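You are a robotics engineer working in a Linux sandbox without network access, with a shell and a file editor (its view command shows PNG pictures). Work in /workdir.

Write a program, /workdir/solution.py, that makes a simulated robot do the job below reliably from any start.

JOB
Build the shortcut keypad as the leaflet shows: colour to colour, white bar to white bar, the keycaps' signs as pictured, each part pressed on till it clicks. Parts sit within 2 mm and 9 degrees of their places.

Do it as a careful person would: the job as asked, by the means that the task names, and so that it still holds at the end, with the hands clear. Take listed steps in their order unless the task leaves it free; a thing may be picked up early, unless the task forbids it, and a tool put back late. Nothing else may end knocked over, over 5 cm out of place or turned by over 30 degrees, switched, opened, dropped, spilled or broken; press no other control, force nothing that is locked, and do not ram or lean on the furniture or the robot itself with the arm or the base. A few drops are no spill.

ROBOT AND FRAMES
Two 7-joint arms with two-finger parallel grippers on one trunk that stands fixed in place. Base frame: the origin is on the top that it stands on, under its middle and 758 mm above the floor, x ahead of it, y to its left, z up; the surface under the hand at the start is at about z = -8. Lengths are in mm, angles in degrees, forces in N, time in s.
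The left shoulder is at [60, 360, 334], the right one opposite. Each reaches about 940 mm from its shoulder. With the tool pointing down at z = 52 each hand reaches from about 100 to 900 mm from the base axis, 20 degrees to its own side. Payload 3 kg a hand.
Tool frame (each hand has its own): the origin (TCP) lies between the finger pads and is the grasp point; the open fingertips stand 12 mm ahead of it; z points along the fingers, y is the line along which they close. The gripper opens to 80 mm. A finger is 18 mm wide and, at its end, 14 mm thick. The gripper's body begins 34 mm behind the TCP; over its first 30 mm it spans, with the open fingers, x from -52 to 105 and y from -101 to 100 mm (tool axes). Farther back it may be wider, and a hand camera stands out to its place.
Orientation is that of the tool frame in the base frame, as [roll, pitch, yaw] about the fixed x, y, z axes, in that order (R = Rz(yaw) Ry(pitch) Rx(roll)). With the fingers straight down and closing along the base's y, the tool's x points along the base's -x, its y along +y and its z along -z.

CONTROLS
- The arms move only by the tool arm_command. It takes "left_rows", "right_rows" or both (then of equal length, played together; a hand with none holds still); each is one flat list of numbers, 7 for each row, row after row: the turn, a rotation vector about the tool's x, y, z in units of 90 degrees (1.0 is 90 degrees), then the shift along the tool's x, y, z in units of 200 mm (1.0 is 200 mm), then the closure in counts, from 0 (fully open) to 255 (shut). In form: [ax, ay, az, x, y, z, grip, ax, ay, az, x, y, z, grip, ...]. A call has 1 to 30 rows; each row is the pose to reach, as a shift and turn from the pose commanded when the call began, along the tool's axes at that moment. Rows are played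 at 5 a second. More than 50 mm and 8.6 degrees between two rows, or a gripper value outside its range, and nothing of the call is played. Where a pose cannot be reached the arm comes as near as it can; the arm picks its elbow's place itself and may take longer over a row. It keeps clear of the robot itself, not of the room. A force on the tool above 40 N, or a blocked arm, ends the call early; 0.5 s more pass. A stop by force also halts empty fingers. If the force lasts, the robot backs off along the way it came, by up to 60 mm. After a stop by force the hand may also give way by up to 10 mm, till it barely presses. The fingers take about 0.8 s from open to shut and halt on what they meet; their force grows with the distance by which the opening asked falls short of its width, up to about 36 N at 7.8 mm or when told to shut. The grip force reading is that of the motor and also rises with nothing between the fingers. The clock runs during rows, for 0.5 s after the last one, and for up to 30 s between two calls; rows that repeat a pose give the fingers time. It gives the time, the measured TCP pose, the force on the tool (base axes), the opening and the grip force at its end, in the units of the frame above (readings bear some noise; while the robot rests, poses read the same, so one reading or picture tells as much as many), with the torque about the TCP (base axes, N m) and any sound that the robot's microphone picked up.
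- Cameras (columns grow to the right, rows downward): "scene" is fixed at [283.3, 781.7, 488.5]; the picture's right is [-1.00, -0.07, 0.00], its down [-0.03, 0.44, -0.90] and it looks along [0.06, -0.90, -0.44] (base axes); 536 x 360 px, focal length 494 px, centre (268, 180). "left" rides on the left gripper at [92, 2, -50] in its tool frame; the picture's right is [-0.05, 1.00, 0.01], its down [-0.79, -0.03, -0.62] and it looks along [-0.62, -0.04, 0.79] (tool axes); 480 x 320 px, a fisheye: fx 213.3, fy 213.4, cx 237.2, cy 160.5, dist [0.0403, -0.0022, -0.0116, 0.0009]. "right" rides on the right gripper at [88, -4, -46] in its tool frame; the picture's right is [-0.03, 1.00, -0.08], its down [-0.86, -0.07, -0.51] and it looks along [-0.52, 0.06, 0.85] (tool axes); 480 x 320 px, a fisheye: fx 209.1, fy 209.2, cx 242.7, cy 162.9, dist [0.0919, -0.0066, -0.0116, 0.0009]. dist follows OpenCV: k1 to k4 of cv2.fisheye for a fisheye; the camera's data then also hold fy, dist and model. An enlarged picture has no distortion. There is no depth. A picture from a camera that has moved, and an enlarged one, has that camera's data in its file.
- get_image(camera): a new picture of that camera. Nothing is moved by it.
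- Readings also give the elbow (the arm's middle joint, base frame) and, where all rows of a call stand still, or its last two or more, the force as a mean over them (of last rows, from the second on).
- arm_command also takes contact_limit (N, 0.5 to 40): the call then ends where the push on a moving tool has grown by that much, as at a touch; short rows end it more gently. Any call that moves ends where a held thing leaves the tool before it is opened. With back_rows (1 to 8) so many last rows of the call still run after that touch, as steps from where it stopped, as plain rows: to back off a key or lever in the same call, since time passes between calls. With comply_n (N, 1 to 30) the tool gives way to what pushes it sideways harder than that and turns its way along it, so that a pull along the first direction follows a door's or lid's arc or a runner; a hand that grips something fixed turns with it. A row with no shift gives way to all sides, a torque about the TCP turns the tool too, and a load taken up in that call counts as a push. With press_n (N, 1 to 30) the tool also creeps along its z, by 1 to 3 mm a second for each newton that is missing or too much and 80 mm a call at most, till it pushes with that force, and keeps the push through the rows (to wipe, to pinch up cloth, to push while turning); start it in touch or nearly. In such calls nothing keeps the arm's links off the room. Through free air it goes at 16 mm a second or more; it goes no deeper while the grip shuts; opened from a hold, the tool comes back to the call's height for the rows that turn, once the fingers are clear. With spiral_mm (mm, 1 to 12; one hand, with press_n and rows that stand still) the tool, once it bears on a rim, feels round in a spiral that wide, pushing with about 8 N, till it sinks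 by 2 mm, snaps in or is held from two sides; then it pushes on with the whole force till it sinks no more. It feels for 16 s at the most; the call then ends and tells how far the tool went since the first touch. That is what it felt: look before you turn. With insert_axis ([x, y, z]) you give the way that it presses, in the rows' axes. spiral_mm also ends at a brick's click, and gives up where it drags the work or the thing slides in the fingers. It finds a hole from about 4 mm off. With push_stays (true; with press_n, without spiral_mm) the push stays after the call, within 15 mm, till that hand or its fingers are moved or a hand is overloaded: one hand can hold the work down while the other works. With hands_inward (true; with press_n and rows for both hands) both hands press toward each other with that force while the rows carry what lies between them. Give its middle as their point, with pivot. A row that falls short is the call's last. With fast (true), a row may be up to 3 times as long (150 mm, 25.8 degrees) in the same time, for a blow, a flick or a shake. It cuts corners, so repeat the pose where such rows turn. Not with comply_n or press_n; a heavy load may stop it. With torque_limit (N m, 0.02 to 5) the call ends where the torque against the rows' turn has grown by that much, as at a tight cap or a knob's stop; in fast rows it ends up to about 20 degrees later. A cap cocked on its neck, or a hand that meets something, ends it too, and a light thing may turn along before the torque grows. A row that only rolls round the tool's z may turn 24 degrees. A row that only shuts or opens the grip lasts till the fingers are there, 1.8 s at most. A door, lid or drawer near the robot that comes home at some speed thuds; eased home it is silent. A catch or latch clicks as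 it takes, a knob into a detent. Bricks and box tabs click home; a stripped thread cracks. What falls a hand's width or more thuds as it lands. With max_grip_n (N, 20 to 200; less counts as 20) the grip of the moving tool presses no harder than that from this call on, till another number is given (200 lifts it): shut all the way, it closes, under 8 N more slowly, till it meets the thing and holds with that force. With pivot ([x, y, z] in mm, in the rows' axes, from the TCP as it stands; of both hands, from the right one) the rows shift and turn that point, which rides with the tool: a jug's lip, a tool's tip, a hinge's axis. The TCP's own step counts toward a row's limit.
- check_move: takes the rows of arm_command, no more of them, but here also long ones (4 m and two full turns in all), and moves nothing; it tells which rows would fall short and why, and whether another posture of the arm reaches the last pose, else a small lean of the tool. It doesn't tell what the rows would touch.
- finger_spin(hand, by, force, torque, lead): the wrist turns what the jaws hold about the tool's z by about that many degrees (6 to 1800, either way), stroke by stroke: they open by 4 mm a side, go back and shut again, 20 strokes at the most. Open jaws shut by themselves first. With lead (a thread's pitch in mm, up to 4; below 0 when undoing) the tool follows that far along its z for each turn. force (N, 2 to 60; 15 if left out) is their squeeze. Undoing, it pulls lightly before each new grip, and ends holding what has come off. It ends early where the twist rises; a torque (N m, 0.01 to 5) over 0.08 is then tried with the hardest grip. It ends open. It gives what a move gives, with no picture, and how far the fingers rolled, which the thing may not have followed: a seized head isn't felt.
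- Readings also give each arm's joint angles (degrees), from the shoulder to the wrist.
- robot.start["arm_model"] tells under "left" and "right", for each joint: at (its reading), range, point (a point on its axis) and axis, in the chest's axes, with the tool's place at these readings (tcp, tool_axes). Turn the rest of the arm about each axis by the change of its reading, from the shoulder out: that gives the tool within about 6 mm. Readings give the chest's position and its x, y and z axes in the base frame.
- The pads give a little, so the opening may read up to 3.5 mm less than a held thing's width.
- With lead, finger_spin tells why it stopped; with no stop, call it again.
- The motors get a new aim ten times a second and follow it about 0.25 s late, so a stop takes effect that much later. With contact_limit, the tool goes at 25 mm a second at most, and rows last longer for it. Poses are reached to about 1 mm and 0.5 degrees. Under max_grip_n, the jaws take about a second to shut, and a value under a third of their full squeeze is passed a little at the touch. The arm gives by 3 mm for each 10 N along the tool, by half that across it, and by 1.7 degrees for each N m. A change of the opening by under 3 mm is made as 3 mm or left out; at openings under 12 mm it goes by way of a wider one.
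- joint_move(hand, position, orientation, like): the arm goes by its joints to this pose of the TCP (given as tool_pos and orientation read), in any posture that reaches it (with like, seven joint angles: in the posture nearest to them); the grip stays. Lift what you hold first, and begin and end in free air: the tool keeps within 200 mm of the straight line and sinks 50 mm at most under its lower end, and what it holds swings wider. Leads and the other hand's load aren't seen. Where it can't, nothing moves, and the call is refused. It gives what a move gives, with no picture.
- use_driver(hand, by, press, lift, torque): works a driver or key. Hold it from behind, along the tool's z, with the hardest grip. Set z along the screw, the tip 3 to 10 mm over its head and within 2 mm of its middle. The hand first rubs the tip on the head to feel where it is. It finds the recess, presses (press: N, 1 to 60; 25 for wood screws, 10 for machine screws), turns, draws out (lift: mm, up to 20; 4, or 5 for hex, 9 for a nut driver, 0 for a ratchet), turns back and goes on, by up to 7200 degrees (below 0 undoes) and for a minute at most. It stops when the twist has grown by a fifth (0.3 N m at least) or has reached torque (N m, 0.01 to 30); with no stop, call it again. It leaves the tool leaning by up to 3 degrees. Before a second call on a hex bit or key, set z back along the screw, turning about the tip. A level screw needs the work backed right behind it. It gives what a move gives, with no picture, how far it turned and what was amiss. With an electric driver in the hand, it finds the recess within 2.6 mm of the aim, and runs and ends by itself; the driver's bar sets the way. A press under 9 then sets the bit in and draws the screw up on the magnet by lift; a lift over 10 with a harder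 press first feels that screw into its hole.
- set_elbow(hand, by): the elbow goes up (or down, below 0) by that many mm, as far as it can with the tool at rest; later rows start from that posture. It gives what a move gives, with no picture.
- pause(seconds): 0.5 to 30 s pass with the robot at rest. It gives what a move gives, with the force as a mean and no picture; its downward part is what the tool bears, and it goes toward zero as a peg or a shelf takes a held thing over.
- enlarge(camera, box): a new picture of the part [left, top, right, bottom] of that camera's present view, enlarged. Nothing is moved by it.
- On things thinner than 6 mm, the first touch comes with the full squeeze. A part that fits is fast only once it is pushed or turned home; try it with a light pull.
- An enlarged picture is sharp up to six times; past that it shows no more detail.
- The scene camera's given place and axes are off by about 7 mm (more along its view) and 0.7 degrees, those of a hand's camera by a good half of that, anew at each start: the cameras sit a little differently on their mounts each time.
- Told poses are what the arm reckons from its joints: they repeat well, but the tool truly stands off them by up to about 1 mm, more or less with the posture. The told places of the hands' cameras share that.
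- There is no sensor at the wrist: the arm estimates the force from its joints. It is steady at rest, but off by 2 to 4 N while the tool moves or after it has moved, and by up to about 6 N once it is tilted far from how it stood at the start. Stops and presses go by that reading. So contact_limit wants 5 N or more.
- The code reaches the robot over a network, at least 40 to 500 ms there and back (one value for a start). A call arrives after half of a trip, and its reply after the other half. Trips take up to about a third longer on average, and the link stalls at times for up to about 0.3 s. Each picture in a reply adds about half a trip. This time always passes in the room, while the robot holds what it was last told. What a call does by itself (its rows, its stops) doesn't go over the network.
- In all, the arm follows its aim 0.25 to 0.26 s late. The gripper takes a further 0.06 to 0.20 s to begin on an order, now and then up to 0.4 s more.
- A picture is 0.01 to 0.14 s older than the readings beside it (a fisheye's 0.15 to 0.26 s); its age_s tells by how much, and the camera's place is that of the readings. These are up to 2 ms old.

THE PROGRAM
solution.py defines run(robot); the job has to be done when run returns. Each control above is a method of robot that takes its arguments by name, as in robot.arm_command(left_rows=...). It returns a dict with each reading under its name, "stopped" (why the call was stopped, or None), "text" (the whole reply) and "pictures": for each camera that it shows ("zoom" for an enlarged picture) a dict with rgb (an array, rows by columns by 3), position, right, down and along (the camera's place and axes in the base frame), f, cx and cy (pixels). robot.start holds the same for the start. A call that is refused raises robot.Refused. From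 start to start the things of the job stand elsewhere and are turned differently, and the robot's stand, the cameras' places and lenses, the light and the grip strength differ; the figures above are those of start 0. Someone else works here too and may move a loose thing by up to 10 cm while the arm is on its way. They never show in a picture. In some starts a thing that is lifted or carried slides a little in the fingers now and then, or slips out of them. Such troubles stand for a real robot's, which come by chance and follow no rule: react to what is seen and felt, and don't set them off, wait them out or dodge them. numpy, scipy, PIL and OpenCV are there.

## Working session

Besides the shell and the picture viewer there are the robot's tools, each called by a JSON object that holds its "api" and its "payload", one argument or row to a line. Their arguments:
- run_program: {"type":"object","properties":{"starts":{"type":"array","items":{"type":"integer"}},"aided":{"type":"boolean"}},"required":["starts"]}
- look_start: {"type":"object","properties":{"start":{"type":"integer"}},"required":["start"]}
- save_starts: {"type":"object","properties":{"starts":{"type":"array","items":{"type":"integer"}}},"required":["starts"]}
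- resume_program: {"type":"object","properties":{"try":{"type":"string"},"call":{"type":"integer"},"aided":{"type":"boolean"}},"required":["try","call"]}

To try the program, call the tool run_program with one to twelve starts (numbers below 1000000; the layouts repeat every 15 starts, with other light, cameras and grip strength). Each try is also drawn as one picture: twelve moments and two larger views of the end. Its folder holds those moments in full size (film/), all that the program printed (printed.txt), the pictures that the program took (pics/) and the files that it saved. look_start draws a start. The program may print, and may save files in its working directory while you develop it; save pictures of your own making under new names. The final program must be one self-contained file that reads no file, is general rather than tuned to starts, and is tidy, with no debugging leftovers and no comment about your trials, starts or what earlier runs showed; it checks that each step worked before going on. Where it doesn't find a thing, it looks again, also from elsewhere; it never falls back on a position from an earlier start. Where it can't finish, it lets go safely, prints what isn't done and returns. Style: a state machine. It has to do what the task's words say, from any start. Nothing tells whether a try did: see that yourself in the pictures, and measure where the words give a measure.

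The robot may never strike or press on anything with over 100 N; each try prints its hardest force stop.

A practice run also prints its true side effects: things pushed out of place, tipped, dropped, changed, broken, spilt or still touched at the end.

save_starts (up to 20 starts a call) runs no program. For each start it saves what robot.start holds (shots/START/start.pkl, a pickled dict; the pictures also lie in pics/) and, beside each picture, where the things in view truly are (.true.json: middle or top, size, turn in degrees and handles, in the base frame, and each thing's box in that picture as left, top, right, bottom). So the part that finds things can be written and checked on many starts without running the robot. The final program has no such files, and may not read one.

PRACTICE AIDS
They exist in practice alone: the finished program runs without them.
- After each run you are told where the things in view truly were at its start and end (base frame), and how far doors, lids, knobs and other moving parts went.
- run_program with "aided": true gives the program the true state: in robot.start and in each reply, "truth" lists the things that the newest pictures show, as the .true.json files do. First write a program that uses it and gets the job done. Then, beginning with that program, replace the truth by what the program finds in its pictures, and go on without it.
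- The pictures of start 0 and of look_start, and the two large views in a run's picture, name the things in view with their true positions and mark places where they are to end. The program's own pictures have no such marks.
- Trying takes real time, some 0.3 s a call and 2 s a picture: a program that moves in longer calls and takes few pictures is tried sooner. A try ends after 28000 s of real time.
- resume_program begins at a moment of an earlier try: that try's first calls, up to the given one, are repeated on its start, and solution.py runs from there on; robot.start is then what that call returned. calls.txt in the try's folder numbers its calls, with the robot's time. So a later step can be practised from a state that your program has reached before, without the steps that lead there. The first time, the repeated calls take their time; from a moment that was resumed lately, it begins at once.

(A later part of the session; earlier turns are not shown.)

```bash
cd /workdir && cat lg.sh br.sh; ./lg.sh 059_start177 0 70 220 | grep -v "^ *fit" | head -120; grep -l "leant on" runs/059*/log.txt
```

```text
#!/bin/bash
# lg.sh run from to [width] : log lines between call numbers (runs of check lines cut to two)
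awk -v a=$2 -v b=$3 '{ if (match($0,/^ +#[0-9]+/)) {s=substr($0,RSTART,RLENGTH); sub(/ +#/,"",s); n=s+0} else if ($1=="==") n=$4+0; if ($1=="check:") k++; else {if (k>2 && n>=a && n<=b) print " ... " k " checks"; k=0}; if (n>=a && n<=b && k<=2) print }' runs/$1*/log.txt | sed -e 's/  */ /g' -e 's/check: .*(row /check (row /' -e 's/ (1 is at the shoulder)//' -e 's/ F \[[^]]*, \([^],]*\)\]/ Fz \1/' | cut -c1-${4:-170}
#!/bin/bash
# brief view of a stretch of a log
./lg.sh $1 $2 $3 400 | grep -E "^==|^!!|PLAN|find_loose|TRUTH|stopped" | grep -vE "== (recover|grip)" | sed -E -e 's/ d \[[^]]*\]\[[^]]*\]//' -e 's/ t=[0-9]+ real=[0-9]+//' -e 's/find_loose //' -e 's/\]\[[^]]*\]/]/' -e "s/([0-9]{2})\.[0-9]+/\1/g" | sed -e ':a;N;$!ba;s/\n TRUTH/ T/g' | cut -c1-${4:-150}
== park call 0 t=0 real=0 left 
 #1 9r [482.9, 49.0, 520.1] Fz -1.0 gap 80.0 
 #2 joint_move [ 0 -49 0 101 0 129 0] [-126.0, -359.9, 601.9] 
 #3 2r [209.6, -359.9, 700.7] Fz 0.1 gap 80.0 
 #4 8r [455.1, 521.8, 519.8] Fz 0.6 gap 80.0 
 #5 joint_move [ 0 -50 0 101 0 129 0] [-127.1, 360.0, 601.9] 
 #6 2r [209.8, 360.0, 699.8] Fz 0.9 gap 80.0 
== scout call 6 t=11 real=10 left 
 #7 12r [344.2, 112.2, 446.3] Fz 1.7 gap 80.0 
 find v4 case q=1.00 [269.03 279.07 18.47][ 0.1 0. 136.2] d [ 15.24 -0. -59.42][ 0.1 -0. 43.2] 
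 settle v4 case q=1.00 [269.03 279.06 18.48][ 0.1 0. 136.2] d [-0. 0. 0.01][ 0. -0. 0.] 
 #12 5r [344.5, 112.8, 520.3] Fz 0.0 gap 80.0 
 #13 joint_move [ 40 -32 0 122 0 90 41] [-12.9, 421.2, 646.0] 
 #14 joint_move [ 0 -49 0 101 0 129 0] [-127.1, 360.0, 602.1] 
 #15 2r [209.9, 360.2, 699.8] Fz 1.0 gap 80.0 
== map_room call 15 t=24 real=31 right 
 #18 23r [312.5, 214.9, 389.3] Fz -0.2 gap 80.0 
 #19 joint_move [63 16 0 88 11 82 60] [135.9, -212.1, 615.0] 
 #23 6r [362.2, 143.3, 387.4] Fz -0.3 gap 80.0 
 #27 6r [312.5, 73.7, 387.8] Fz 0.2 gap 80.0 
 #31 6r [271.6, 154.1, 388.3] Fz -0.4 gap 80.0 
== calibrate call 32 t=38 real=70 right 
 #35 11r [220.0, 276.1, 174.2] Fz 1.7 gap 80.0 
 find v9 case q=0.99 [272.22 281.75 22.06][ -0.5 -0.2 136.4] d [-12.56 -15.14 -18.2 ][-0.3 0.3 0.2] 
 settle v9 case q=0.99 [272.29 281.75 21.93][ -0.6 -0.3 136.4] d [-0.05 -0.06 -0.14][-0.1 0.1 0. ] 
 #40 10r [276.7, 284.6, 96.5] Fz -0.7 gap 80.0 
 #41 joint_move [71 40 1 96 0 44 24] [147.1, -108.0, 523.1] 
 find v10 case q=0.98 [273.1 281.37 21.12][ -0.1 -0.7 136.5] d [ 0.2 -9.96 -15.92][-0.6 -0.1 0. ] 
 settle v10 case q=0.99 [273.11 281.39 21.07][ -0.2 -0.8 136.5] d [ 0.01 -0.02 -0.05][-0.1 0. -0. ] 
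 #45 10r [278.9, 303.0, 205.3] Fz -0.8 gap 80.0 
 find v11 case q=0.99 [272.11 284.51 21.67][ 0.3 -0.1 136.3] d [ 7.25 -2.94 -31.47][ 0. -0.3 -0.2] 
 settle v11 case q=0.99 [272.14 284.51 21.67][ 0.7 -0.2 136.3] d [-0.02 -0.01 -0.01][ 0.1 -0.3 0. ] 
 #49 9r [254.7, 299.9, 102.1] Fz -0.4 gap 80.0 ['the right forearm leant on something, up to 17 N'] 
 find v12 case q=0.99 [271.27 283.97 21.03][ 0.5 0. 136.4] d [ 5.74 2.47 -18.88][ 0.2 -0.3 0.1] 
 settle v12 case q=0.99 [271.28 283.98 21.02][ 0.6 0.1 136.5] d [-0. -0.01 -0.01][ 0.1 -0.1 0. ] 
 #54 10r [257.9, 297.9, 101.7] Fz 1.1 gap 80.0 ['the right forearm leant on something, up to 16 N', 'stopped in row 3 (right hand): the arm was blocked; the commanded pose is now the measured one'] 
!! Setback in calibrate: stopped in row 3 (right hand): the arm was blocked; the commanded pose is now the measured one
== recover call 54 t=65 real=97 right 
 #55 2r [257.8, 297.9, 101.7] Fz 0.9 gap 80.0 
== calibrate call 55 t=66 real=98 right 
 #58 23r [246.8, 292.1, 124.1] Fz -0.9 gap 80.0 ['the right forearm leant on something, up to 11 N', 'stopped in row 8 (right hand): the arm was blocked; the commanded pose is now the measured one'] 
!! Setback in calibrate: stopped in row 8 (right hand): the arm was blocked; the commanded pose is now the measured one
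== recover call 58 t=68 real=101 right 
 #59 2r [246.9, 292.1, 124.1] Fz -0.9 gap 80.0 
== calibrate call 59 t=69 real=102 right 
 #62 17r [241.7, 291.1, 133.8] Fz 0.8 gap 80.0 ['the right forearm leant on something, up to 23 N', 'stopped in row 4 (right hand): the arm was blocked; the commanded pose is now the measured one'] 
!! Setback in calibrate: stopped in row 4 (right hand): the arm was blocked; the commanded pose is now the measured one
== recover call 62 t=71 real=104 right 
 #63 2r [241.6, 291.2, 133.8] Fz 0.7 gap 80.0 ['the right forearm leant on something, up to 10 N'] 
== calibrate call 63 t=72 real=106 right 
 #66 15r [238.2, 287.6, 144.8] Fz 0.4 gap 80.0 ['the right forearm leant on something, up to 15 N', 'stopped in row 5 (right hand): the arm was blocked (forearm on something outside); the commanded pose is now t'] 
!! Setback in calibrate: stopped in row 5 (right hand): the arm was blocked (forearm on something outside); the commanded pose is now the measured one
== recover call 66 t=73 real=108 right 
 #67 2r [238.3, 287.6, 144.8] Fz 0.3 gap 80.0 ['the right forearm leant on something, up to 6 N'] 
== calibrate call 67 t=74 real=109 right 
 #70 12r [222.3, 279.7, 179.6] Fz -0.1 gap 80.0 ['the right forearm leant on something, up to 8 N'] 
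 find v13 case q=0.99 [271.92 282.03 22.07][ -0.4 -0.3 136.4] d [-13.11 -10.71 -24.12][-0.3 0.2 -0. ] 
 settle v13 case q=0.99 [271.98 282.04 21.97][ -0.5 -0.3 136.4] d [-0.03 -0.04 -0.1 ][-0.1 0. -0. ] 
runs/059_start177/log.txt
```

```bash
cd /workdir && cat src/f_arm.py
```

```text
# ---------------------------------------------------------------- arms

DOWN = np.diag([-1.0, 1.0, -1.0, 1.0])
FINGERTIP = 12.0
WRIST = 207.0
STIFFNESS = 3.3
ELBOW_BACK = np.array([0, -50, 0, 100, 0, 130, 0.0])


def tool_pose(position, heading, tilt=0.0):
    """Fingers down, the camera looking toward heading; a tilt turns its look further down."""
    return upright(position, heading) @ frame(turn=(0, tilt, 0)) @ DOWN


class Trouble(Exception):
    """A step did not work out."""


class Jam(Trouble):
    """The robot has stopped an arm that came too near itself."""


class Linkage:
    """An arm's joints: where they put the tool, and which postures leave it free to move on."""

    SPARE = np.array([30, 20, 30, 7, 30, 15, 25])

    def __init__(self, model, chest):
        self.axes, self.points, self.zero = np.array(model["axis"]), np.add(model["point"], chest), np.array(model["at"])
        self.low, self.high = np.transpose(model["range"])
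        self.tool = frame(np.add(model["tcp"], chest))
        self.tool[:3, :3] = np.transpose(model["tool_axes"])

    def place(self, joints):
        pose = np.eye(4)
        for axis, point, angle in zip(self.axes, self.points, joints - self.zero):
            pose = pose @ frame(point, axis * angle) @ frame(-point)
        return pose @ self.tool

    def cramps(self, joints):
        """How near each joint is to its end and the forearm to the shoulder, how far the upper arm is wound round
        and leans aside, and how far the wrist is wound round and bent back."""
        nearness = np.maximum(1 - np.minimum(joints - self.low, self.high - joints) / self.SPARE, 0)
        folded = np.clip((joints[2:5] - (0, 162, 0)) / (30, 10, -30), 0, 1).prod()
        return np.r_[3 * nearness ** 2, 2 * folded, joints[2] / 70, joints[1] * np.sin(np.radians(joints[2])) / 20,
                     max(abs(joints[4]) - 100, 0) / 25, min(joints[5], 0) / 8]

    def eased(self, tool, seed, pull):
        """The easiest posture for this pose of the tool; the stronger the pull, the nearer it stays to the seed."""
        def misfit(joints):
            error = inv(tool) @ self.place(joints)
            return np.r_[error[:3, 3] / 2, turn_of(error), self.cramps(joints), pull * (joints - seed)]

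        return least_squares(misfit, seed, max_nfev=30).x

    def easier(self, joints, tool, free):
        """A clearly easier posture for this pose, if there is one on whose way the tool sways only where it is free."""
        cramp = norm(self.cramps(joints))
        if cramp < 0.6:
            return None
        outward = self.axes[0, 2] * bearing(tool[:3, 3] - self.points[0])
        postures = [self.eased(tool, np.r_[outward, 10, 0, 150, side, 30, joints[6]], 0) for side in (-30, 30)]
        postures += [self.eased(tool, joints, pull) for pull in (0.004, 0.012, 0.03, 0.06)]
        postures = [posture for posture in postures if norm(self.cramps(posture)) < cramp - 0.3]
        postures.sort(key=lambda posture: norm(self.cramps(posture)) + norm(posture - joints) / 500)
        return next((posture for posture in postures if all(free(self.place(way)) for way in np.linspace(joints, posture, 9))), None)


class Arm:
    def __init__(self, robot, side):
        self.robot, self.side = robot, side
        self.reading = robot.start
        self.linkage = Linkage(robot.start["arm_model"][side], robot.start["chest position"])
        self.root = self.linkage.points[0]
        self.shoulder = self.root[:2]
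        self.wrist_sense = np.sign(self.linkage.axes[6, 2])
        self.easy_heading = (self.linkage.low[6] + self.linkage.high[6]) / 2 * self.wrist_sense
        self.lens = robot.start["pictures"][side]
        self.mount = Mount(inv(self.pose) @ camera_pose(self.lens))
        self.opening, self.unloaded = self.gap, self.force
        self.clicked = self.holding = False

    @property
    def pose(self):
        pose = frame(self.reading[self.side + "_tool_pos"])
        pose[:3, :3] = Rotation.from_euler("xyz", self.reading[self.side + "_orientation"], degrees=True).as_matrix()
        return pose

    @property
    def gap(self):
        return self.reading[self.side + "_finger_gap"]

    @property
    def joints(self):
        return np.array(self.reading[self.side + "_joint angles"], float)

    @property
    def cramp(self):
        return norm(self.linkage.cramps(self.joints))

    @property
    def force(self):
        return np.array(self.reading[self.side + "_wrist_force"])

    @property
    def give(self):
        """The step aside that takes off a push from the side."""
        push = (self.force - self.unloaded)[:2]
        return 0.13 * max(norm(push) - 0.7, 0) * unit(push)

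    def radius(self, point):
        return norm(point[..., :2] - self.shoulder, axis=-1)

    def handy(self, point):
        """The nearest place (x, y) over which the hand can rise and turn freely."""
        return self.shoulder + unit(point[:2] - self.shoulder) * np.clip(self.radius(point), 350, 600)

    def slack(self, tool):
        """By how much (mm) this pose lies within reach, neither too near the shoulder nor too far from it."""
        x, y, z = apply(inv(tool), self.root) + (0, 0, WRIST)
        return min(norm((x, y, z * (2.2 if z < 0 else 1.5))) - 280, 660 - np.hypot(np.hypot(x, y) - 88, z))

    def twist(self, pose):
        """How far the wrist is turned from the middle of its range at this pose."""
        return wrap(yaw_of(pose @ DOWN) - bearing(pose[:2, 3] - self.shoulder) - self.easy_heading)

    def path(self, *stations, step=35.0, turn=8.0):
        """Poses from here through the stations, within the wrist's range and clear of the arm's own foot."""
        twist = self.joints[6] * self.wrist_sense - self.easy_heading
        ends, poses = [], []
        for pose in (self.pose,) + stations:
            change = wrap(self.twist(pose) - twist)
            twist = self.twist(pose) if ends and abs(change) > 20 else twist + change
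            heading = bearing(pose[:2, 3] - self.shoulder) + self.easy_heading + twist
            ends.append(np.r_[pose[:3, 3], heading, turn_of(upright((0, 0, 0), -heading) @ pose @ DOWN)])
        for start, end in zip(ends, ends[1:]):
            span = end - start
            count = int(max(norm(span[:3]) / step, norm(span[3:]) / turn)) + 1
            closest = min(self.radius(start), self.radius(end), 300)
            for now in start + np.outer(np.arange(1, count + 1) / count, span):
                now[:2] = self.shoulder + unit(now[:2] - self.shoulder) * max(self.radius(now), closest)
                poses.append(upright(now[:3], now[3]) @ frame(turn=now[4:]) @ DOWN)
        return poses

    def rows(self, poses):
        back, closure = inv(self.pose), round(255 * (1 - np.clip(self.opening, 0, 80) / 80))
        numbers, last = [], np.zeros(3)
        for step in back @ np.array(poses):
            turn = turn_of(step)
            last = min(turn, turn - 360 * unit(turn), key=lambda either: norm(either - last))
            numbers += [float(v) for v in (*last / 90, *step[:3, 3] / 200, closure)]
        return {self.side + "_rows": numbers}

    def note(self, reading):
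        self.reading = reading
        self.clicked |= any(word in str(reading.get("heard")) for word in ("snap", "click"))
        self.holding &= self.gap > self.opening + 0.5 and "left the tool" not in str(reading["stopped"])

    def play(self, poses, **options):
        """Plays the poses as rows; gives the reason if they were stopped."""
        for first in range(0, len(poses) - 1, 29):
            self.note(self.robot.arm_command(**self.rows(poses[first:first + 30]), **options))
            if self.reading["stopped"]:
                break
        return self.reading["stopped"]

    def reaches(self, *stations):
        """Whether the arm can pass through these poses from where it is."""
        poses = self.path(*stations)
        try:
            return "short" not in self.robot.check_move(**self.rows(poses[::-(len(poses) // 30 + 1)][::-1]))["text"]
        except self.robot.Refused:
            return False

    def go(self, *stations, step=35.0, slack=4):
        """Moves through free air by way of these poses and settles at the last, within slack mm and degrees."""
        goal = stations[-1]
        for way in (stations, (goal,)):
            stopped = self.play(self.path(*way, goal, step=step))
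            if stopped:
                raise Jam(stopped) if "robot's body" in stopped else Trouble(stopped)
            if alike(self.pose, goal, slack, slack):
                self.unloaded = self.force
                return
            if not alike(self.pose, goal, 20, 10):
                break
        raise Trouble("the arm fell short of its pose")

    def swing(self, goal, like):
        """Goes by the joints, to a posture like this one, if the robot finds a way."""
        angles = Rotation.from_matrix(goal[:3, :3]).as_euler("xyz", degrees=True)
        with suppress(self.robot.Refused):
            self.note(self.robot.joint_move(hand=self.side, position=goal[:3, 3].tolist(), orientation=angles.tolist(), like=like.tolist()))

    def relax(self, place, free=lambda tool: True):
        """Eases the posture, with the tool ending at this place, as rows wind the arm up and stall at the ends of its joints."""
        goal = frame(place - self.pose[:3, 3]) @ self.pose
        for _ in range(4):
            before = self.joints
            offset = self.pose @ inv(self.linkage.place(before))
            like = self.linkage.easier(before, inv(offset) @ goal, lambda tool: free(offset @ tool))
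            if like is None:
                break
            self.swing(goal, like)
            if norm(self.joints - like) > norm(before - like) / 2:
                break

    def centre(self, goal, tolerance):
        """Brings the tool right over the goal by little hops, as the joints stick at small moves and then overshoot."""
        for hop in range(8):
            error = np.r_[(self.pose - goal)[:2, 3], 0]
            if norm(error) < tolerance + 0.05 * hop:
                break
            over = frame(0.45 * error * (hop > 0)) @ at_height(goal, self.pose[2, 3])
            self.go(raised(over, 2), over)

    def rise(self, by, aside=(0, 0), step=None, **options):
        """Goes up (or down) in short rows; gives the reason of a stop."""
        end = frame((*aside, by)) @ self.pose
        return self.play(self.path(end, end, step=step or np.clip(abs(by) / 8, 1, 2.5)), **options)

    def feel(self):
        """Feels round for the way in, and pushes in lightly."""
        self.play([self.pose] * 6, press_n=12, spiral_mm=2, insert_axis=[float(v) for v in -self.pose[2, :3]])

    def press(self, force, lowest):
        """Pushes straight down, harder by steps, till something clicks or this force or height is reached; then eases off."""
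        given = np.zeros(2)
        for _ in range(13):
            missing = force - self.force[2]
            if self.clicked or missing < 2 or self.pose[2, 3] < lowest:
                break
            given += self.give
            if self.rise(-np.clip(missing, 4, 7) / STIFFNESS, self.give):
                break
        self.ease(-given)

    def ease(self, back=(0, 0)):
        """Takes the push off, with this step back from giving way."""
        for aside in (back, (0, 0), (0, 0)):
            if self.force[2] > self.unloaded[2] + 4.5:
                self.rise((self.force[2] - self.unloaded[2] - 1) / STIFFNESS, aside)

    def open(self, opening):
        self.opening, self.holding = opening, False
        self.play([self.pose] * 2)

    def grip(self, width):
        """Closes no further than a firm hold takes, so that nothing is squeezed out of the fingers."""
        self.open(0.79 * width)
        self.holding = self.opening + 0.8 < self.gap < width + 2

    def look(self, points):
        """An enlarged picture that shows these points."""
        local = apply(inv(self.pose @ self.mount.true), points)
        local[:, 2] = np.maximum(local[:, 2], 0.5 * norm(local[:, :2], axis=1))
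        lens, size = self.lens, np.array(self.lens["rgb"].shape[1::-1])
        matrix = np.array([[lens["f"], 0, lens["cx"]], [0, lens["fy"], lens["cy"]], [0, 0, 1]])
        pixels = cv2.fisheye.projectPoints(local[None], np.zeros(3), np.zeros(3), matrix,
                                           np.array(lens["dist"], float))[0][0]
        low = np.clip(pixels.min(0), 0, size - 40)
        high = np.clip(pixels.max(0), low + 40, size)
        reply = self.robot.enlarge(camera=self.side, box=[int(v) for v in (*low, *high)])
        return View(reply["pictures"]["zoom"], self.mount, self.gap)

    def aimed(self, target, distance, heading, tilt):
        """The tool pose at which the camera looks at the target from this distance."""
        camera = tool_pose((0, 0, 0), heading, tilt) @ self.mount.true
        return tool_pose(target - camera[:3, 3] - distance * camera[:3, 2], heading, tilt)

    def park(self):
        """Goes high over the shoulder, out of the other arm's way; by the joints, as rows would swing the elbow out aside."""
        parked = tool_pose((self.shoulder[0] + 150, self.shoulder[1], 700), 0)
        if not alike(self.pose, parked, 60, 60):
            self.go(tool_pose((*self.handy(self.pose[:3, 3]), 520), yaw_of(self.pose @ DOWN)), slack=100)
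            self.relax(self.pose[:3, 3])
            self.swing(parked, ELBOW_BACK)
            self.go(parked, slack=100)
```

```bash
cd /workdir && sed -n 1,300p src/i_job.py
```

```text
# ---------------------------------------------------------------- the state machine

PATIENCE = 40
NUDGES = (0, 0, 0.7, -0.7, 0)
ROUNDED = 0.4  # by so much its rounded edges make a held keycap seem farther from the camera
SLIDES = (0, 0, 35, -35)
TOUCH = 8


class Job:
    """Each state is a method that checks its own work and gives the next state; a Trouble leads to recover."""

    def __init__(self, robot):
        self.robot = robot
        self.arms = [Arm(robot, side) for side in ("left", "right")]
        self.bench = Bench()
        self.planner = Planner(self.bench, self.arms)
        self.plan = self.held = self.gripped = None
        self.attempt = []
        self.mapped = False
        self.rounds = self.looks = self.probes = self.pushes = self.surveys = self.slides = 0

    def run(self):
        state = self.park
        while state:
            try:
                state = state()
            except (Trouble, self.robot.Refused) as trouble:
                print(f"Setback in {state.__name__}: {trouble}")
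                self.rounds += 1
                state = None if state == self.finish else self.recover if self.rounds <= PATIENCE else self.finish
        missing = [part.name for part in self.bench.parts if not part.seated]
        print("Not fitted: " + ", ".join(missing) if missing else "The keypad is built.")

    # Helpers

    def route(self, goal):
        """A way to the goal with the fingers, and what they hold, above all the parts."""
        below = apply(self.held, self.plan.part.shape.corners)[:, 2].max() if self.arm.holding else FINGERTIP
        return self.planner.route(self.arm, goal, 450 if self.arm.pose[2, 3] > 600 else self.bench.level + HEADROOM + below)

    def relax(self, place=None):
        """Eases the arm, on the spot or on the way to a place, as far as the hand has room to sway."""
        hand_room, start = self.planner.hand_room, self.arm.pose
        floor = min(lowest(start) - 4, self.bench.level + HEADROOM + 16 * (place is None))
        enough = min(hand_room(start), 30) - 4
        self.arm.relax(start[:3, 3] if place is None else place, lambda tool: lowest(tool) > floor and hand_room(tool) > enough)

    def travel(self, stations, slack):
        """Goes by these stations, if there are any, and eases the arm; tells whether it got there."""
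        if stations:
            with suppress(Jam):
                self.arm.go(*stations, slack=slack)
                self.relax()
                return True
        return False

    def move(self, goal):
        if not self.travel(self.route(goal), 4):
            self.loosen(0.6)
            if not self.travel(self.route(goal), 4):
                raise Trouble("no way leads there")

    def view_from(self, goals):
        """Travels to the first of these high poses that is free and in reach; tells whether it got there."""
        routes = (self.route(goal) for goal in goals if self.planner.hand_room(goal) > 20 and self.arm.reaches(goal))
        return self.travel(next(filter(None, routes), None), 45)

    def loosen(self, bearable=1.3):
        """If the arm is more cramped than that, takes the hand to where it can be eased; by the joints, if rows stall."""
        arm, start = self.arm, self.arm.pose
        places = [np.r_[arm.handy(place), max(start[2, 3], self.bench.level + 95) + higher]
                  for higher in (0, 100, -40) for place in (start[:3, 3], self.bench.hub())]
        if arm.cramp > bearable and not self.view_from(frame(place - start[:3, 3]) @ start for place in places):
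            for place in places:
                if arm.cramp > bearable:
                    self.relax(place)

    def use(self, arm):
        """Makes this arm the working one and parks the other."""
        self.arms[arm is self.arms[0]].park()
        self.arm = arm

    def overlook(self, target, distance, heading, tilt):
        """Takes the camera to look at the target from high up, as nearly so as the arm can."""
        choices = itertools.product((0, 25, -25), (0, 50, 100), (0, 12), (0, 60, -80))
        goals = [self.arm.aimed(target + (ahead, 0, 0), distance + farther, heading + turn, tilt + lean)
                 for turn, ahead, lean, farther in choices]
        for bearable in (1.3, 0):
            self.loosen(bearable)
            if not self.arm.holding:
                self.arm.opening = 80
            if self.view_from(goals):
                return
        raise Trouble("no view from above is in reach")

    def withdraw(self):
        """Takes the hand high over the work, or as near to that as is handy."""
        self.overlook(np.r_[self.arm.handy(self.bench.hub()), self.bench.level], 380, 0, 28)

    def close_up(self, part, margin):
        return self.arm.look(around(self.bench.centre(part), norm(part.extent) / 2 + margin))

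    def spot_case(self, tops):
        """Checks the likeliest places for the case in enlarged pictures."""
        bench = self.bench
        for _, guess in sorted((case for top in tops for case in top.cases()), key=lambda case: -case[0])[:5]:
            view = self.arm.look(around(guess[:3, 3], 85))
            pose, agreement = bench.find_case(view, guess, 22, range(-27, 28, 3))
            if agreement > SURE:
                bench.place_case(upright(view.on_level(view.project(pose[:3, 3]), bench.level), yaw_of(pose)))
                return True
        return False

    def spot_parts(self, wanted, overview):
        """Checks the likeliest places for these parts in enlarged pictures; gives (part, merit, pose)."""
        bench, views, sightings = self.bench, [], []
        top, strays = TopView(overview, bench.level + 12), len(wanted) < 4
        taken = [overview.on_level(overview.project(bench.centre(part)), bench.level + 12)
                 for part in bench.parts if part.found and not part.seated]
        for part in wanted:
            spots = [(score - bench.doubt(part, pose[:3, 3]), pose[:3, 3]) for score, pose in top.parts(part)
                     if all(norm(pose[:3, 3] - other) > 10 for other in taken)]
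            for score, spot in sorted(spots, key=lambda spot: -spot[0])[:4 if part.colour and not strays else 8]:
                view = next((v for v in views if v.shows(v.project(around(spot, part.extent[0]))).all()), None)
                if view is None:
                    view = self.arm.look(around(spot + np.clip(top.places.mean((0, 1)) - spot, -35, 35), 80))
                    views.append(view)
                guess = frame((*spot[:2], bench.floors()[0]))
                pose, agreement = bench.find_loose(view, part, guess, part.extent[0] / 2 + 2, strays)
                merit = agreement + (score - bench.doubt(part, spot)) / 2
                if merit > SURE:
                    sightings.append((part, merit, pose))
                if strays and part.colour and min(merit, agreement) > CLEAR:
                    break
        return sightings

    def track_held(self):
        """Measures how the part sits in the fingers; unless it has slid, the grip's height counts too."""
        bench, part = self.bench, self.plan.part
        view = self.close_up(part, 6)
        pose, agreement = bench.find_held(view, part, self.held)
        if agreement < SURE * (0.7 if alike(pose, view.tool @ self.held, 1.2, 3) else 1):
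            raise Trouble(f"the {part.name} is not seen in the fingers")
        sunk = (view.tool @ self.gripped - pose)[2, 3]
        part.pose = bench.levelled(view, part, pose, 0.6 * sunk * (abs(sunk) < 1))
        self.held = inv(view.tool) @ part.pose
        if not alike(self.held, inv(self.plan.grasp), 7, 20) or tilt_of(self.goal() @ DOWN) > 2 * LEAN:
            raise Trouble(f"the {part.name} has slid too far")

    def case_view(self):
        """A picture of the part and of the case's marks near its seat."""
        bench, part = self.bench, self.plan.part
        marks = bench.case.shape.table[:, :3]
        marks = bench.points(bench.case.pose, marks[norm(marks - part.seat, axis=1) < (85 if part.round else 60)])
        return self.arm.look(np.vstack([marks, around(bench.centre(part), 20)]))

    def goal(self):
        """The tool's pose once the held part is where the plan wants it."""
        plan = self.plan
        return (spun(self.bench.seat(plan.part), plan.yaw) if plan.rest is None else plan.rest) @ inv(self.held)

    def plan_slide(self, shift):
        """Plans to slide the case by this much, if that is worth while and can be done; tells whether so."""
        if self.slides < len(SLIDES) and norm(shift) > 8:
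            plan = self.planner.sliding(self.arm, shift)
            if plan.cost < 10:
                self.plan = plan
                return True
        return False

    def let_go(self):
        part = self.plan.part
        part.pose, self.gripped = self.arm.pose @ self.held, None
        self.arm.ease()
        self.arm.open(self.planner.finger_room(part, part.pose, inv(self.held))[0])
        self.lift()

    def lift(self):
        """Rises clear of the parts, and out of a steep lean, in which the wrist is near its end."""
        pose, z = self.arm.pose, self.bench.level + HEADROOM + FINGERTIP + 8
        if pose[2, 3] < z and tilt_of(pose @ DOWN) > 2 * LEAN:
            pose = tool_pose(pose[:3, 3], yaw_of(pose @ DOWN))
        self.arm.go(at_height(pose, max(pose[2, 3], z)), step=12, slack=10)

    # States

    def park(self):
        for arm in self.arms[::-1]:
            arm.park()
        return self.choose

    def choose(self):
        """Picks the next thing to do."""
        bench = self.bench
        part = next((part for part in bench.parts if not part.seated), None)
        self.rounds += 1
        if part is None or self.rounds > PATIENCE:
            return self.finish
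        if not bench.case.found:
            return self.scout if bench.case.pose is None else self.find_case
        if not self.mapped:
            return self.map_room
        if not self.arm.mount.calibrated:
            return self.calibrate
        if not bench.touched:
            return self.touch
        fallen = bench.on_desk(part, part.pose)
        if not fallen and self.plan_slide(self.planner.off_feet()):
            return self.slide_case
        if not part.found:
            return self.survey
        self.plan = self.planner.best(part, self.arm)
        if fallen and self.plan_slide(self.planner.off_part(self.plan)):
            return self.slide_case
        if self.plan.cost > UNSAFE:
            bench.give_up_place(part)
            self.planner.mishaps, self.mapped = [], self.rounds < PATIENCE / 2
            raise Trouble(f"there is no safe way to take the {part.name}")
        return self.approach if self.plan.arm is self.arm else self.change_arm

    def scout(self):
        """Looks over the whole desk for the case and the cluster of parts, and picks the arm for them."""
        bench = self.bench
        for side, x, y in ((0, 290, 80), (1, 290, -80), (0, 380, 200), (1, 380, -200)):
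            self.use(self.arms[side])
            self.arm.go(self.arm.aimed(np.array([x, y, 0]), 540, 0, 32))
            self.arm.relax(self.arm.pose[:3, 3])
            tops = [TopView(self.arm.look(disc(230, bench.level, x, across)), bench.level) for across in (-330, 0, 330)]
            if not self.spot_case(tops):
                continue
            spots = []
            for part in bench.parts[1:7]:
                seen = [spot for top in tops for spot in top.parts(part) if not alike(spot[1], bench.case.pose, 75, 180)]
                spots += sorted(seen, key=lambda spot: -spot[0])[:5]
            cluster = densest(spots, bench.centre(bench.case))
            for part in bench.parts:
                part.pose, part.expected = frame(cluster), cluster
            work = np.vstack([disc(100, 0, *cluster[:2])] + [bench.seat(part)[:3, 3] for part in bench.parts])
            self.use(min(self.arms, key=lambda arm: max(map(strain, arm.radius(work))) - arm.radius(work).min() / 1000))
            return self.choose
        print("The case was not found.")
        return self.finish

    def map_room(self):
        """Finds the tall things that the hand has to keep off."""
        bench, views = self.bench, []
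        target = bench.hub() + (120, -30, 0)
        for offset in ((30, 70, 0), (80, 0, 0), (30, -70, 0), (-10, 10, 0)):
            self.overlook(target + offset, 470, 0, 12)
            views.append(self.arm.look(oblong(440, 620, bench.level, target[0] + 60, target[1])))
        points = stereo_points(views)
        points = points[(points[:, 2] > bench.level + 34) & np.all([arm.radius(points) > 150 for arm in self.arms], 0)]
        points = points[cKDTree(points).query_ball_point(points, 8, return_length=True) >= 4]
        bench.room, self.mapped = np.unique(np.rint(points / 8), axis=0) * 8, True
        return self.choose

    def find_case(self):
        """Looks for the case around its last place."""
        bench = self.bench
        self.surveys += 1
        centre = bench.centre(bench.case)
        self.overlook((centre + bench.hub()) / 2, 400, (0, 35, -35)[self.surveys % 3], 26)
        if not self.spot_case([TopView(self.arm.look(around(centre, 220)), bench.level)]):
            raise Trouble("the case is not in view")
        return self.carry if self.arm.holding else self.choose

    def calibrate(self):
        """Views the case from all round, which shows how the camera truly sits and how large the kit is."""
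        arm, bench, sightings = self.arm, self.bench, []
        easy = bearing(bench.case.pose[:2, 3] - arm.shoulder) + arm.easy_heading
        arm.opening = 80
        for turn, tilt, distance in ((-120, 0, 250), (-70, 0, 150), (-20, 25, 270), (25, 15, 160), (75, 0, 150), (120, 0, 220)):
            if not self.view_from(arm.aimed(bench.case.pose[:3, 3], away, easy + turn, lean)
                                  for away, lean in ((distance, tilt), (150, 0), (250, 0), (330, 15))):
                continue
            view = arm.look(bench.points(bench.case.pose, 1.2 * MARKS))
            pose, agreement = bench.find_case(view, bench.case.pose, 15, (0, -2.5, 2.5))
            if agreement > SURE:
                sightings.append((view, bench.seen(view, pose)))
                bench.place_case(pose)
        bench.case.found = False
        if len(sightings) < 4:
            raise Trouble("the case was seen from too few sides")
        bench.calibrate(arm.mount, sightings)
        return self.choose

    def touch(self):
        """Feels the height of the case's top, which the pictures don't tell well."""
        arm, bench = self.arm, self.bench
        spots = bench.points(bench.case.pose, [(x, -18, CASE_TOP[0, 2]) for x in (-15, 15, 45)]) + (0, 0, FINGERTIP)
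        goal = min((tool_pose(spot, heading) for spot in spots for heading in range(0, 360, 30)),
                   key=lambda tool: self.planner.reach_cost(arm, tool))
        self.attempt = [Mishap(arm, goal, 40, 6)]
        arm.open(0)
        self.move(raised(goal, 10))
        for _ in range(12):
```

```bash
cd /workdir && sed -n 300,560p src/i_job.py
```

```text
        for _ in range(12):
            before = arm.pose[2, 3]
            arm.rise(-2, step=0.4)
            if arm.force[2] > arm.unloaded[2] + 3 and arm.pose[2, 3] > before - 0.7:
                bench.correct_height(arm.mount, arm.pose[2, 3] - goal[2, 3])
                bench.touched = True
                self.lift()
                return self.choose
        bench.case.found = False
        raise Trouble("the case's top was not felt")

    def slide_case(self):
        """Draws the case a little way over the desk; if something is in the way, aslant the next time."""
        arm, bench, plan = self.arm, self.bench, self.plan
        shift = apply(upright((0, 0, 1), SLIDES[self.slides]), (plan.rest - bench.seat(plan.part))[:3, 3])
        self.slides += 1
        arm.opening = opening = self.planner.finger_room(plan.part, bench.seat(plan.part), plan.grasp)[0]
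        self.move(at_height(bench.seat(plan.part) @ plan.grasp, bench.level + HEADROOM + FINGERTIP))
        goal = raised(bench.seat(plan.part) @ plan.grasp, -5 * (not plan.part.seated))
        if arm.rise(goal[2, 3] - arm.pose[2, 3], contact_limit=TOUCH):
            raise Trouble("the way down to the case is blocked")
        arm.open(0)
        start = arm.pose
        arm.play(arm.path(frame(shift) @ start, frame(shift) @ start, step=4), contact_limit=12)
        bench.place_case(frame((*(arm.pose - start)[:2, 3], 0)) @ bench.case.pose)
        bench.case.found = False
        arm.open(opening)
        self.lift()
        return self.choose

    def survey(self):
        """Looks from above for the parts whose places aren't known, from another side each time; at last for all anew."""
        bench, sightings = self.bench, []
        anew = self.surveys >= 6 or not len(self.planner.tray)
        lost = [part for part in bench.parts if not part.seated and (anew or not part.found)]
        bench.share_out(lost, sightings)
        for _ in range(3):
            wanted = [part for part in lost if not part.found]
            if not wanted or lost[0].found and not anew:
                break
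            centre = np.r_[wanted[0].expected[:2], bench.level]
            self.overlook(centre, 380, (0, 35, -35)[self.surveys % 3], 28)
            overview = self.arm.look(disc(170 + 30 * (self.surveys % 4), bench.level, *centre[:2]))
            sightings += self.spot_parts(wanted, overview)
            bench.share_out(lost, sightings)
            self.surveys += 1
        if not len(self.planner.tray):
            if sum(part.found for part in bench.parts) < 10:
                bench.share_out(lost, [])
                raise Trouble("most parts are not in view")
            bench.find_board(overview)
            self.planner.lay_out_tray()
        return self.choose

    def change_arm(self):
        self.withdraw()
        self.use(self.plan.arm)
        self.withdraw()
        return self.choose

    def approach(self):
        """Measures the part from above and again from right over it."""
        arm, bench, part, grasp = self.arm, self.bench, self.plan.part, self.plan.grasp
        self.held, self.probes, self.pushes = inv(grasp), 0, 0
        looks, self.looks = self.looks + 1, 0
        self.attempt = [Mishap(arm, part.pose @ grasp, 6, 6), Mishap(arm, part.pose @ grasp, 180, 1)]
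        arm.opening, planned = self.planner.finger_room(part, part.pose, grasp)[0], part.pose
        for far in (True, False):
            self.loosen(1.3 if far else 3)
            goal = at_height(part.pose @ grasp, bench.level + HEADROOM + FINGERTIP)
            if not far:
                self.move(goal)
            elif not self.view_from(raised(goal, 50) @ frame((-ahead, 0, 0)) for ahead in (50, 25, 0)):
                self.move(goal)
            view = self.close_up(part, 22 if far else 4)
            pose, agreement = bench.find_again(view, part, 18 if far else 3)
            confirmed = alike(pose, planned, 5, 12) and (tilt_of(pose) > TIPPED) == part.tipped
            if agreement < (SURE if confirmed or looks < 3 else CLEAR):
                bench.give_up_place(part)
                raise Trouble(f"the {part.name} is not where it was")
            part.pose, part.expected = pose, pose[:3, 3]
            if not confirmed:
                self.looks = looks
                return self.choose
        if alike(pose, bench.seat(part), 15, 180):
            bench.track_case(self.case_view(), 10)
        return self.grip if bench.stand_off(view, part, pose) is None else self.check

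    def grip(self):
        arm, part, grasp = self.arm, self.plan.part, self.plan.grasp
        goal, opening = part.pose @ grasp, arm.opening
        if not self.route(self.goal()):
            self.attempt = [Mishap(arm, self.goal(), 6, 6), Mishap(arm, goal, 6, 2)]
            raise Trouble(f"the {part.name} can't be carried there with this grasp")
        self.attempt = [Mishap(arm, goal, 6, 3), Mishap(arm, self.goal(), 20, 1.5)]
        arm.centre(goal, 0.6)
        arm.rise(goal[2, 3] - arm.pose[2, 3], contact_limit=TOUCH)
        if arm.pose[2, 3] > goal[2, 3] + 1.5:
            self.attempt = [Mishap(either, spun(goal, turn), 26, 8) for either in self.arms for turn in (0, 180)]
            raise Trouble(f"the way down to the {part.name} is blocked")
        arm.grip(self.planner.width(part, grasp))
        if part.tipped and not arm.holding:
            arm.grip(part.extent.min())
        if not arm.holding:
            arm.open(opening)
            if part.tipped:
                self.bench.give_up_place(part)
            raise Trouble(f"the fingers missed the {part.name}")
        self.held = self.gripped = inv(arm.pose) @ part.pose
        self.lift()
        return self.carry if self.plan.rest is None else self.set_down

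    def carry(self):
        """Takes the part high over its seat and makes sure of it and of the case."""
        arm, part = self.arm, self.plan.part
        self.move(raised(self.goal(), HEADROOM - part.seat[2]))
        if not arm.holding:
            raise Trouble(f"the {part.name} has left the fingers")
        part.pose = arm.pose @ self.held
        self.bench.track_case(self.case_view(), 6)
        self.track_held()
        return self.align

    def align(self):
        """Lines the part up just over its seat; after a miss, a little nearer or farther, which pictures tell least."""
        arm, part = self.arm, self.plan.part
        for _ in range(3):
            goal = raised(self.goal(), part.travel + 1.6)
            arm.go(at_height(goal, max(arm.pose[2, 3], goal[2, 3])), goal, step=10)
            if arm.force[2] > TOUCH - 1.5:
                raise Trouble(f"the {part.name} touches too early")
            part.pose = arm.pose @ self.held
            self.bench.track_case(self.case_view(), 3)
            self.track_held()
            if alike(raised(self.goal(), part.travel + 1.6), arm.pose, 1.5, 2):
                aim = frame((self.goal() @ self.held - part.pose)[:3, 3]) @ arm.pose
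                arm.centre(aim @ frame((NUDGES[self.probes] - ROUNDED * (part.kind == "keycap"), 0, 0)), 0.25)
                return self.insert
        raise Trouble(f"the {part.name} does not stay in line")

    def insert(self):
        """Lowers the part lightly into its seat, giving way to the bevels; the last try feels round for the way in."""
        arm, part = self.arm, self.plan.part
        entered, arm.clicked = self.goal()[2, 3] + part.entry, False
        self.probes += 1
        last = self.probes == len(NUDGES)
        arm.rise(entered - 1.2 - arm.pose[2, 3])
        for _ in range(4):
            if arm.pose[2, 3] > entered:
                arm.rise(-np.clip((arm.unloaded[2] + TOUCH - arm.force[2]) / STIFFNESS, 0, 0.6), arm.give)
        if last and arm.pose[2, 3] > entered:
            arm.feel()
        if arm.clicked or arm.pose[2, 3] <= entered:
            return self.press
        arm.ease()
        arm.rise(2)
        if last or not arm.holding:
            raise Trouble(f"the {part.name} does not go in")
        return self.align

    def press(self):
        """Presses a keycap or a knob home. A part that sinks into the case is only let down onto its catch,
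        to be pushed from above: in the grip, its click could jolt the hand or dash the fingers on the case."""
        arm, part = self.arm, self.plan.part
        if part.round:
            arm.opening = 0
        arm.press(24 if part.seat[2] > 0 else arm.unloaded[2] + 5.5, self.goal()[2, 3] - 1.2)
        self.let_go()
        return self.check

    def check(self):
        """Sees whether the part sits; with no click heard, that takes a push and a plain sight of it."""
        bench, part = self.bench, self.plan.part
        part.pose, part.expected = bench.seat(part), bench.seat(part)[:3, 3]
        bench.track_case(self.case_view(), 8)
        view = self.close_up(part, 7)
        fits = [bench.settle(view, part, raised(bench.seat(part), height), (2, 2, 2, 0.1, 0.1, 3), (0.7, 0.5, 0.4, 0.4))
                for height in np.arange(0, part.travel, 0.8)]
        pose, agreement = max(fits, key=lambda fit: fit[1])
        height = bench.stand_off(view, part, pose)
        if agreement < 0.9 * SURE or height is None:
            raise Trouble(f"the {part.name} is not seen on its seat")
        part.pose = raised(bench.seat(part), height)
        if height > (0.9 if self.arm.clicked else 0.5 if self.pushes and agreement > 1.2 * SURE else -9):
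            return self.push
        part.seated, part.pose = True, bench.seat(part)
        self.rounds = self.surveys = 0
        self.planner.mishaps, self.attempt, bench.decoys = [], [], []
        return self.choose

    def push(self):
        """Presses on the part's top with the shut fingers, with the other tip each time."""
        arm, bench, part = self.arm, self.bench, self.plan.part
        self.pushes += 1
        if self.pushes > 3:
            raise Trouble(f"the {part.name} does not click")
        top = bench.points(at_height(bench.seat(part), part.pose[2, 3]), (0, 0, part.shape.table[:, 2].max()))
        tips = apply(arm.pose, [(np.clip(-40 * arm.pose[2, 0], -7.5, 7.5), side * (-1) ** self.pushes, FINGERTIP) for side in (4, -4)])
        goal = min((frame(top - tip) @ arm.pose for tip in tips), key=lambda tool: max(self.planner.reach_cost(arm, tool), 3))
        arm.opening = 0
        arm.go(arm.pose, raised(goal, 8))
        arm.open(0)
        arm.clicked = False
        arm.rise(-10)
        arm.press(35, arm.pose[2, 3] - part.travel)
        self.lift()
        arm.open(30)
        return self.check

    def set_down(self):
        """Leaves the held part at the plan's resting place; if it touches early there and elsewhere, it has slid."""
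        arm, goal = self.arm, self.goal()
        self.probes += 1 + (tilt_of(self.plan.rest) > TIPPED)
        self.attempt = [Mishap(arm, goal, 20, 4)]
        self.move(raised(goal, 16))
        arm.rise(-16.3, contact_limit=TOUCH)
        if arm.pose[2, 3] > goal[2, 3] + 2.4 * self.probes:
            raise Trouble(f"something lies under the {self.plan.part.name}")
        self.let_go()
        return self.choose

    def recover(self):
        """Gets the hand clear and empty."""
        arm, plan = self.arm, self.plan
        if self.bench.case.pose is None:
            return self.park
        self.planner.mishaps, self.attempt = self.planner.mishaps + self.attempt, []
        with suppress(Trouble):
            self.lift()
        if arm.holding:
            if not self.bench.case.found and self.rounds < PATIENCE / 2:
                return self.find_case
            self.plan = self.planner.resting(arm, plan.part, inv(self.held), self.planner.free_spots(plan.part))
            return self.set_down
        if self.gripped is not None:
            plan.part.expected, plan.part.found = arm.pose[:3, 3], False
            self.gripped, self.slides = None, 0
        return self.choose

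    def finish(self):
        """Lets go of anything held and takes the hand well clear."""
        arm = self.arm
        if arm.holding:
            arm.rise(self.bench.level - 20 - arm.pose[2, 3], contact_limit=TOUCH)
            arm.open(arm.gap + 8)
        arm.rise(max(self.bench.level + 110 - arm.pose[2, 3], 0), step=20)
        if self.bench.case.pose is not None:
            self.withdraw()


def run(robot):
    Job(robot).run()
```

View /workdir/runs/059_start177/film.png

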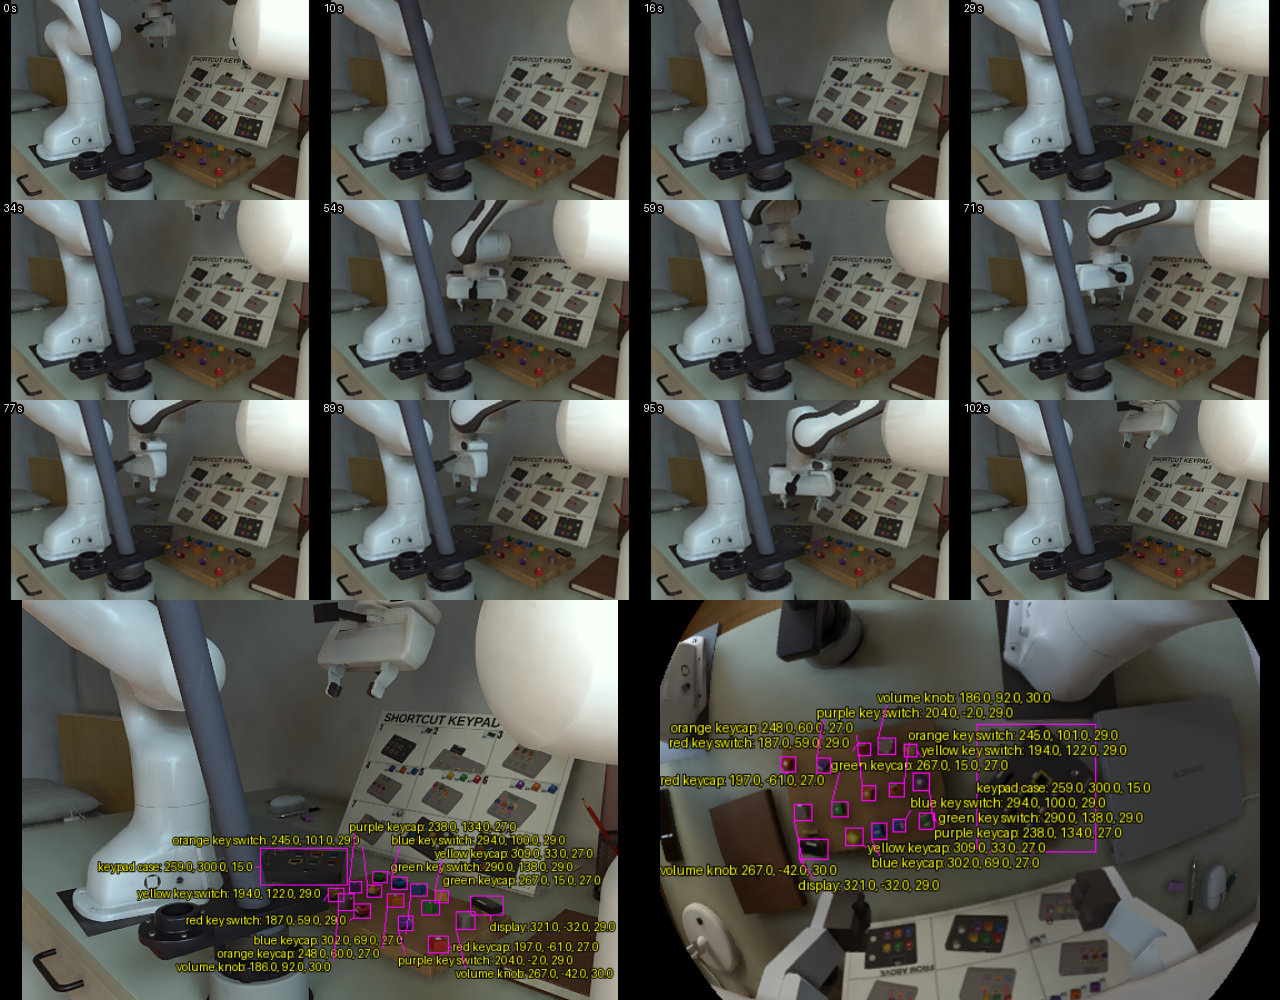

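```bash
cd /workdir; for s in 117 132 147 162 102 72 57 42; do for d in runs/*_start$s; do echo $d; grep -E "^== (map_room|calibrate|change_arm)" $d/log.txt | head -5; grep -c "leant on" $d/log.txt; done; done 2>/dev/null | head -80; ./lg.sh 053_start162 15 70 200
```

```text
runs/047_start117
== map_room call 12 t=25 real=34 right 
== calibrate call 29 t=39 real=59 right 
0
runs/049_start132
== map_room call 12 t=26 real=27 right 
== calibrate call 29 t=43 real=86 right 
0
runs/050_start132
== map_room call 12 t=26 real=25 right 
== calibrate call 29 t=43 real=70 right 
0
runs/051_start132
== map_room call 12 t=26 real=20 right 
== calibrate call 29 t=43 real=49 right 
0
runs/050_start147
== map_room call 12 t=29 real=27 right 
== calibrate call 29 t=48 real=57 right 
0
runs/053_start162
== map_room call 12 t=24 real=26 right 
== calibrate call 29 t=38 real=70 right 
0
runs/042_start102
== map_room call 12 t=27 real=28 right 
== calibrate call 29 t=44 real=59 right 
0
runs/036_start72
== map_room call 14 t=31 real=18 right 
== calibrate call 31 t=51 real=43 right 
0
runs/031_start57
== map_room call 9 t=23 real=19 right 
== calibrate call 25 t=38 real=45 right 
1
runs/029_start42
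== map_room call 8 t=20 real=15 right 
== calibrate call 24 t=35 real=42 right 
== map_room call 608 t=687 real=595 right red keycap
0
 #15 23r [317.7, 223.8, 394.4] Fz -0.7 gap 80.0 
 #16 joint_move [63 18 0 85 11 83 61] [140.9, -203.1, 609.0] 
 #20 6r [365.3, 154.4, 395.7] Fz -1.2 gap 80.0 
 #24 6r [316.4, 83.8, 394.6] Fz -0.9 gap 80.0 
 #28 6r [275.7, 164.0, 394.7] Fz -1.2 gap 80.0 
== calibrate call 29 t=38 real=70 right 
 #32 11r [220.6, 283.1, 180.9] Fz -0.8 gap 80.0 
 find v9 case q=0.88 [269.95 282.59 23.98][ -0.1 0.4 136.2] d [-17.01 -9.03 -16.49][ 0.2 0.2 -0.2] 
 settle v9 case q=0.90 [269.97 282.61 23.96][ -0.2 0.4 136.1] d [-0. -0.03 -0.02][ 0. 0. -0.] 
 #36 10r [275.9, 286.8, 105.0] Fz -0.8 gap 80.0 
 find v10 case q=0.92 [270.23 282.4 23.87][ -0.2 0.2 136.2] d [ 0.73 -9.52 -15.33][0.1 0.2 0.1] 
 settle v10 case q=0.92 [270.22 282.4 23.87][ -0.2 0.2 136.2] d [0.01 0. 0.01][ 0. 0. -0.] 
 #40 11r [276.8, 308.5, 212.8] Fz -0.7 gap 80.0 
 #41 joint_move [ 74 56 2 47 -10 100 -22] [142.0, -63.1, 441.0] 
 find v11 case q=0.90 [271.67 284.12 24.19][ 0.3 0.1 136.3] d [ 4.51 -3.27 -31.74][ 0.2 -0.2 0. ] 
 settle v11 case q=0.90 [271.69 284.12 24.18][ 0.5 0.2 136.3] d [-0.01 -0.02 -0.01][ 0.1 -0.1 0. ] 
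 #45 9r [254.4, 301.2, 110.1] Fz 0.7 gap 80.0 
 #46 joint_move [ 75 44 2 87 -18 58 -55] [128.9, -92.2, 506.9] 
 find v12 case q=0.90 [269.84 282.73 23.75][ 0.2 -0. 136.3] d [ 5.89 3.93 -18.76][ 0. -0.1 0. ] 
 settle v12 case q=0.88 [269.86 282.74 23.71][ 0.3 -0. 136.3] d [-0. -0.01 -0.04][ 0. -0.1 0. ] 
 #50 10r [262.8, 283.4, 105.1] Fz 0.0 gap 80.0 
 #51 joint_move [ 70 38 3 98 -3 44 -118] [145.2, -114.0, 530.9] 
 find v13 case q=0.91 [270.99 282.28 23.56][ 0.2 -0.3 136.2] d [ 3.39 7.91 -15.52][-0.2 -0.3 -0.1] 
 settle v13 case q=0.90 [270.98 282.27 23.53][ 0.3 -0.3 136.2] d [-0. 0.01 -0.03][ 0. -0.1 -0. ] 
 #55 9r [281.8, 311.2, 163.1] Fz -1.1 gap 80.0 
 find v14 case q=1.00 [271.28 282.56 23.6 ][ 0.1 -0. 136.2] d [ -4.18 12.98 -22.25][-0. -0.1 0. ] 
 settle v14 case q=1.00 [271.28 282.56 23.61][ 0.1 -0. 136.2] d [ 0. -0. 0.01][-0. -0. -0.] 
 CAL 6 [-1.2 -2.44 3.05][-0.1 0.3 -0. ] 1.006677966963455 18.983253788532963
== touch call 56 t=70 real=96 right 
 #57 2r [281.9, 311.2, 163.0] Fz -1.1 gap 0.0 
 #59 18r [272.0, 306.2, 41.2] Fz -0.6 gap 0.0 
 #60 7r [272.9, 306.8, 39.2] Fz -0.1 gap 0.0 
 #61 7r [272.6, 306.7, 36.9] Fz 0.1 gap 0.0 
 #62 7r [272.8, 306.7, 34.8] Fz 0.5 gap 0.0 
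 #63 7r [272.6, 306.6, 32.6] Fz 0.1 gap 0.0 
 #64 7r [272.5, 306.7, 31.6] Fz 0.4 gap 0.0 
 #65 7r [272.4, 306.4, 30.0] Fz 3.1 gap 0.0 
 #66 7r [272.4, 306.4, 30.0] Fz 7.0 gap 0.0 
 TOUCH -0.68 18.3
 #67 4r [271.8, 306.2, 60.0] Fz -0.6 gap 0.0 
== slide_case call 67 t=92 real=115 right knob
 #69 6r [242.2, 354.1, 56.3] Fz -0.5 gap 30.0 
 #70 10r {'contact_limit': 8} [242.0, 354.1, 35.8] Fz 0.3 gap 30.0 
```

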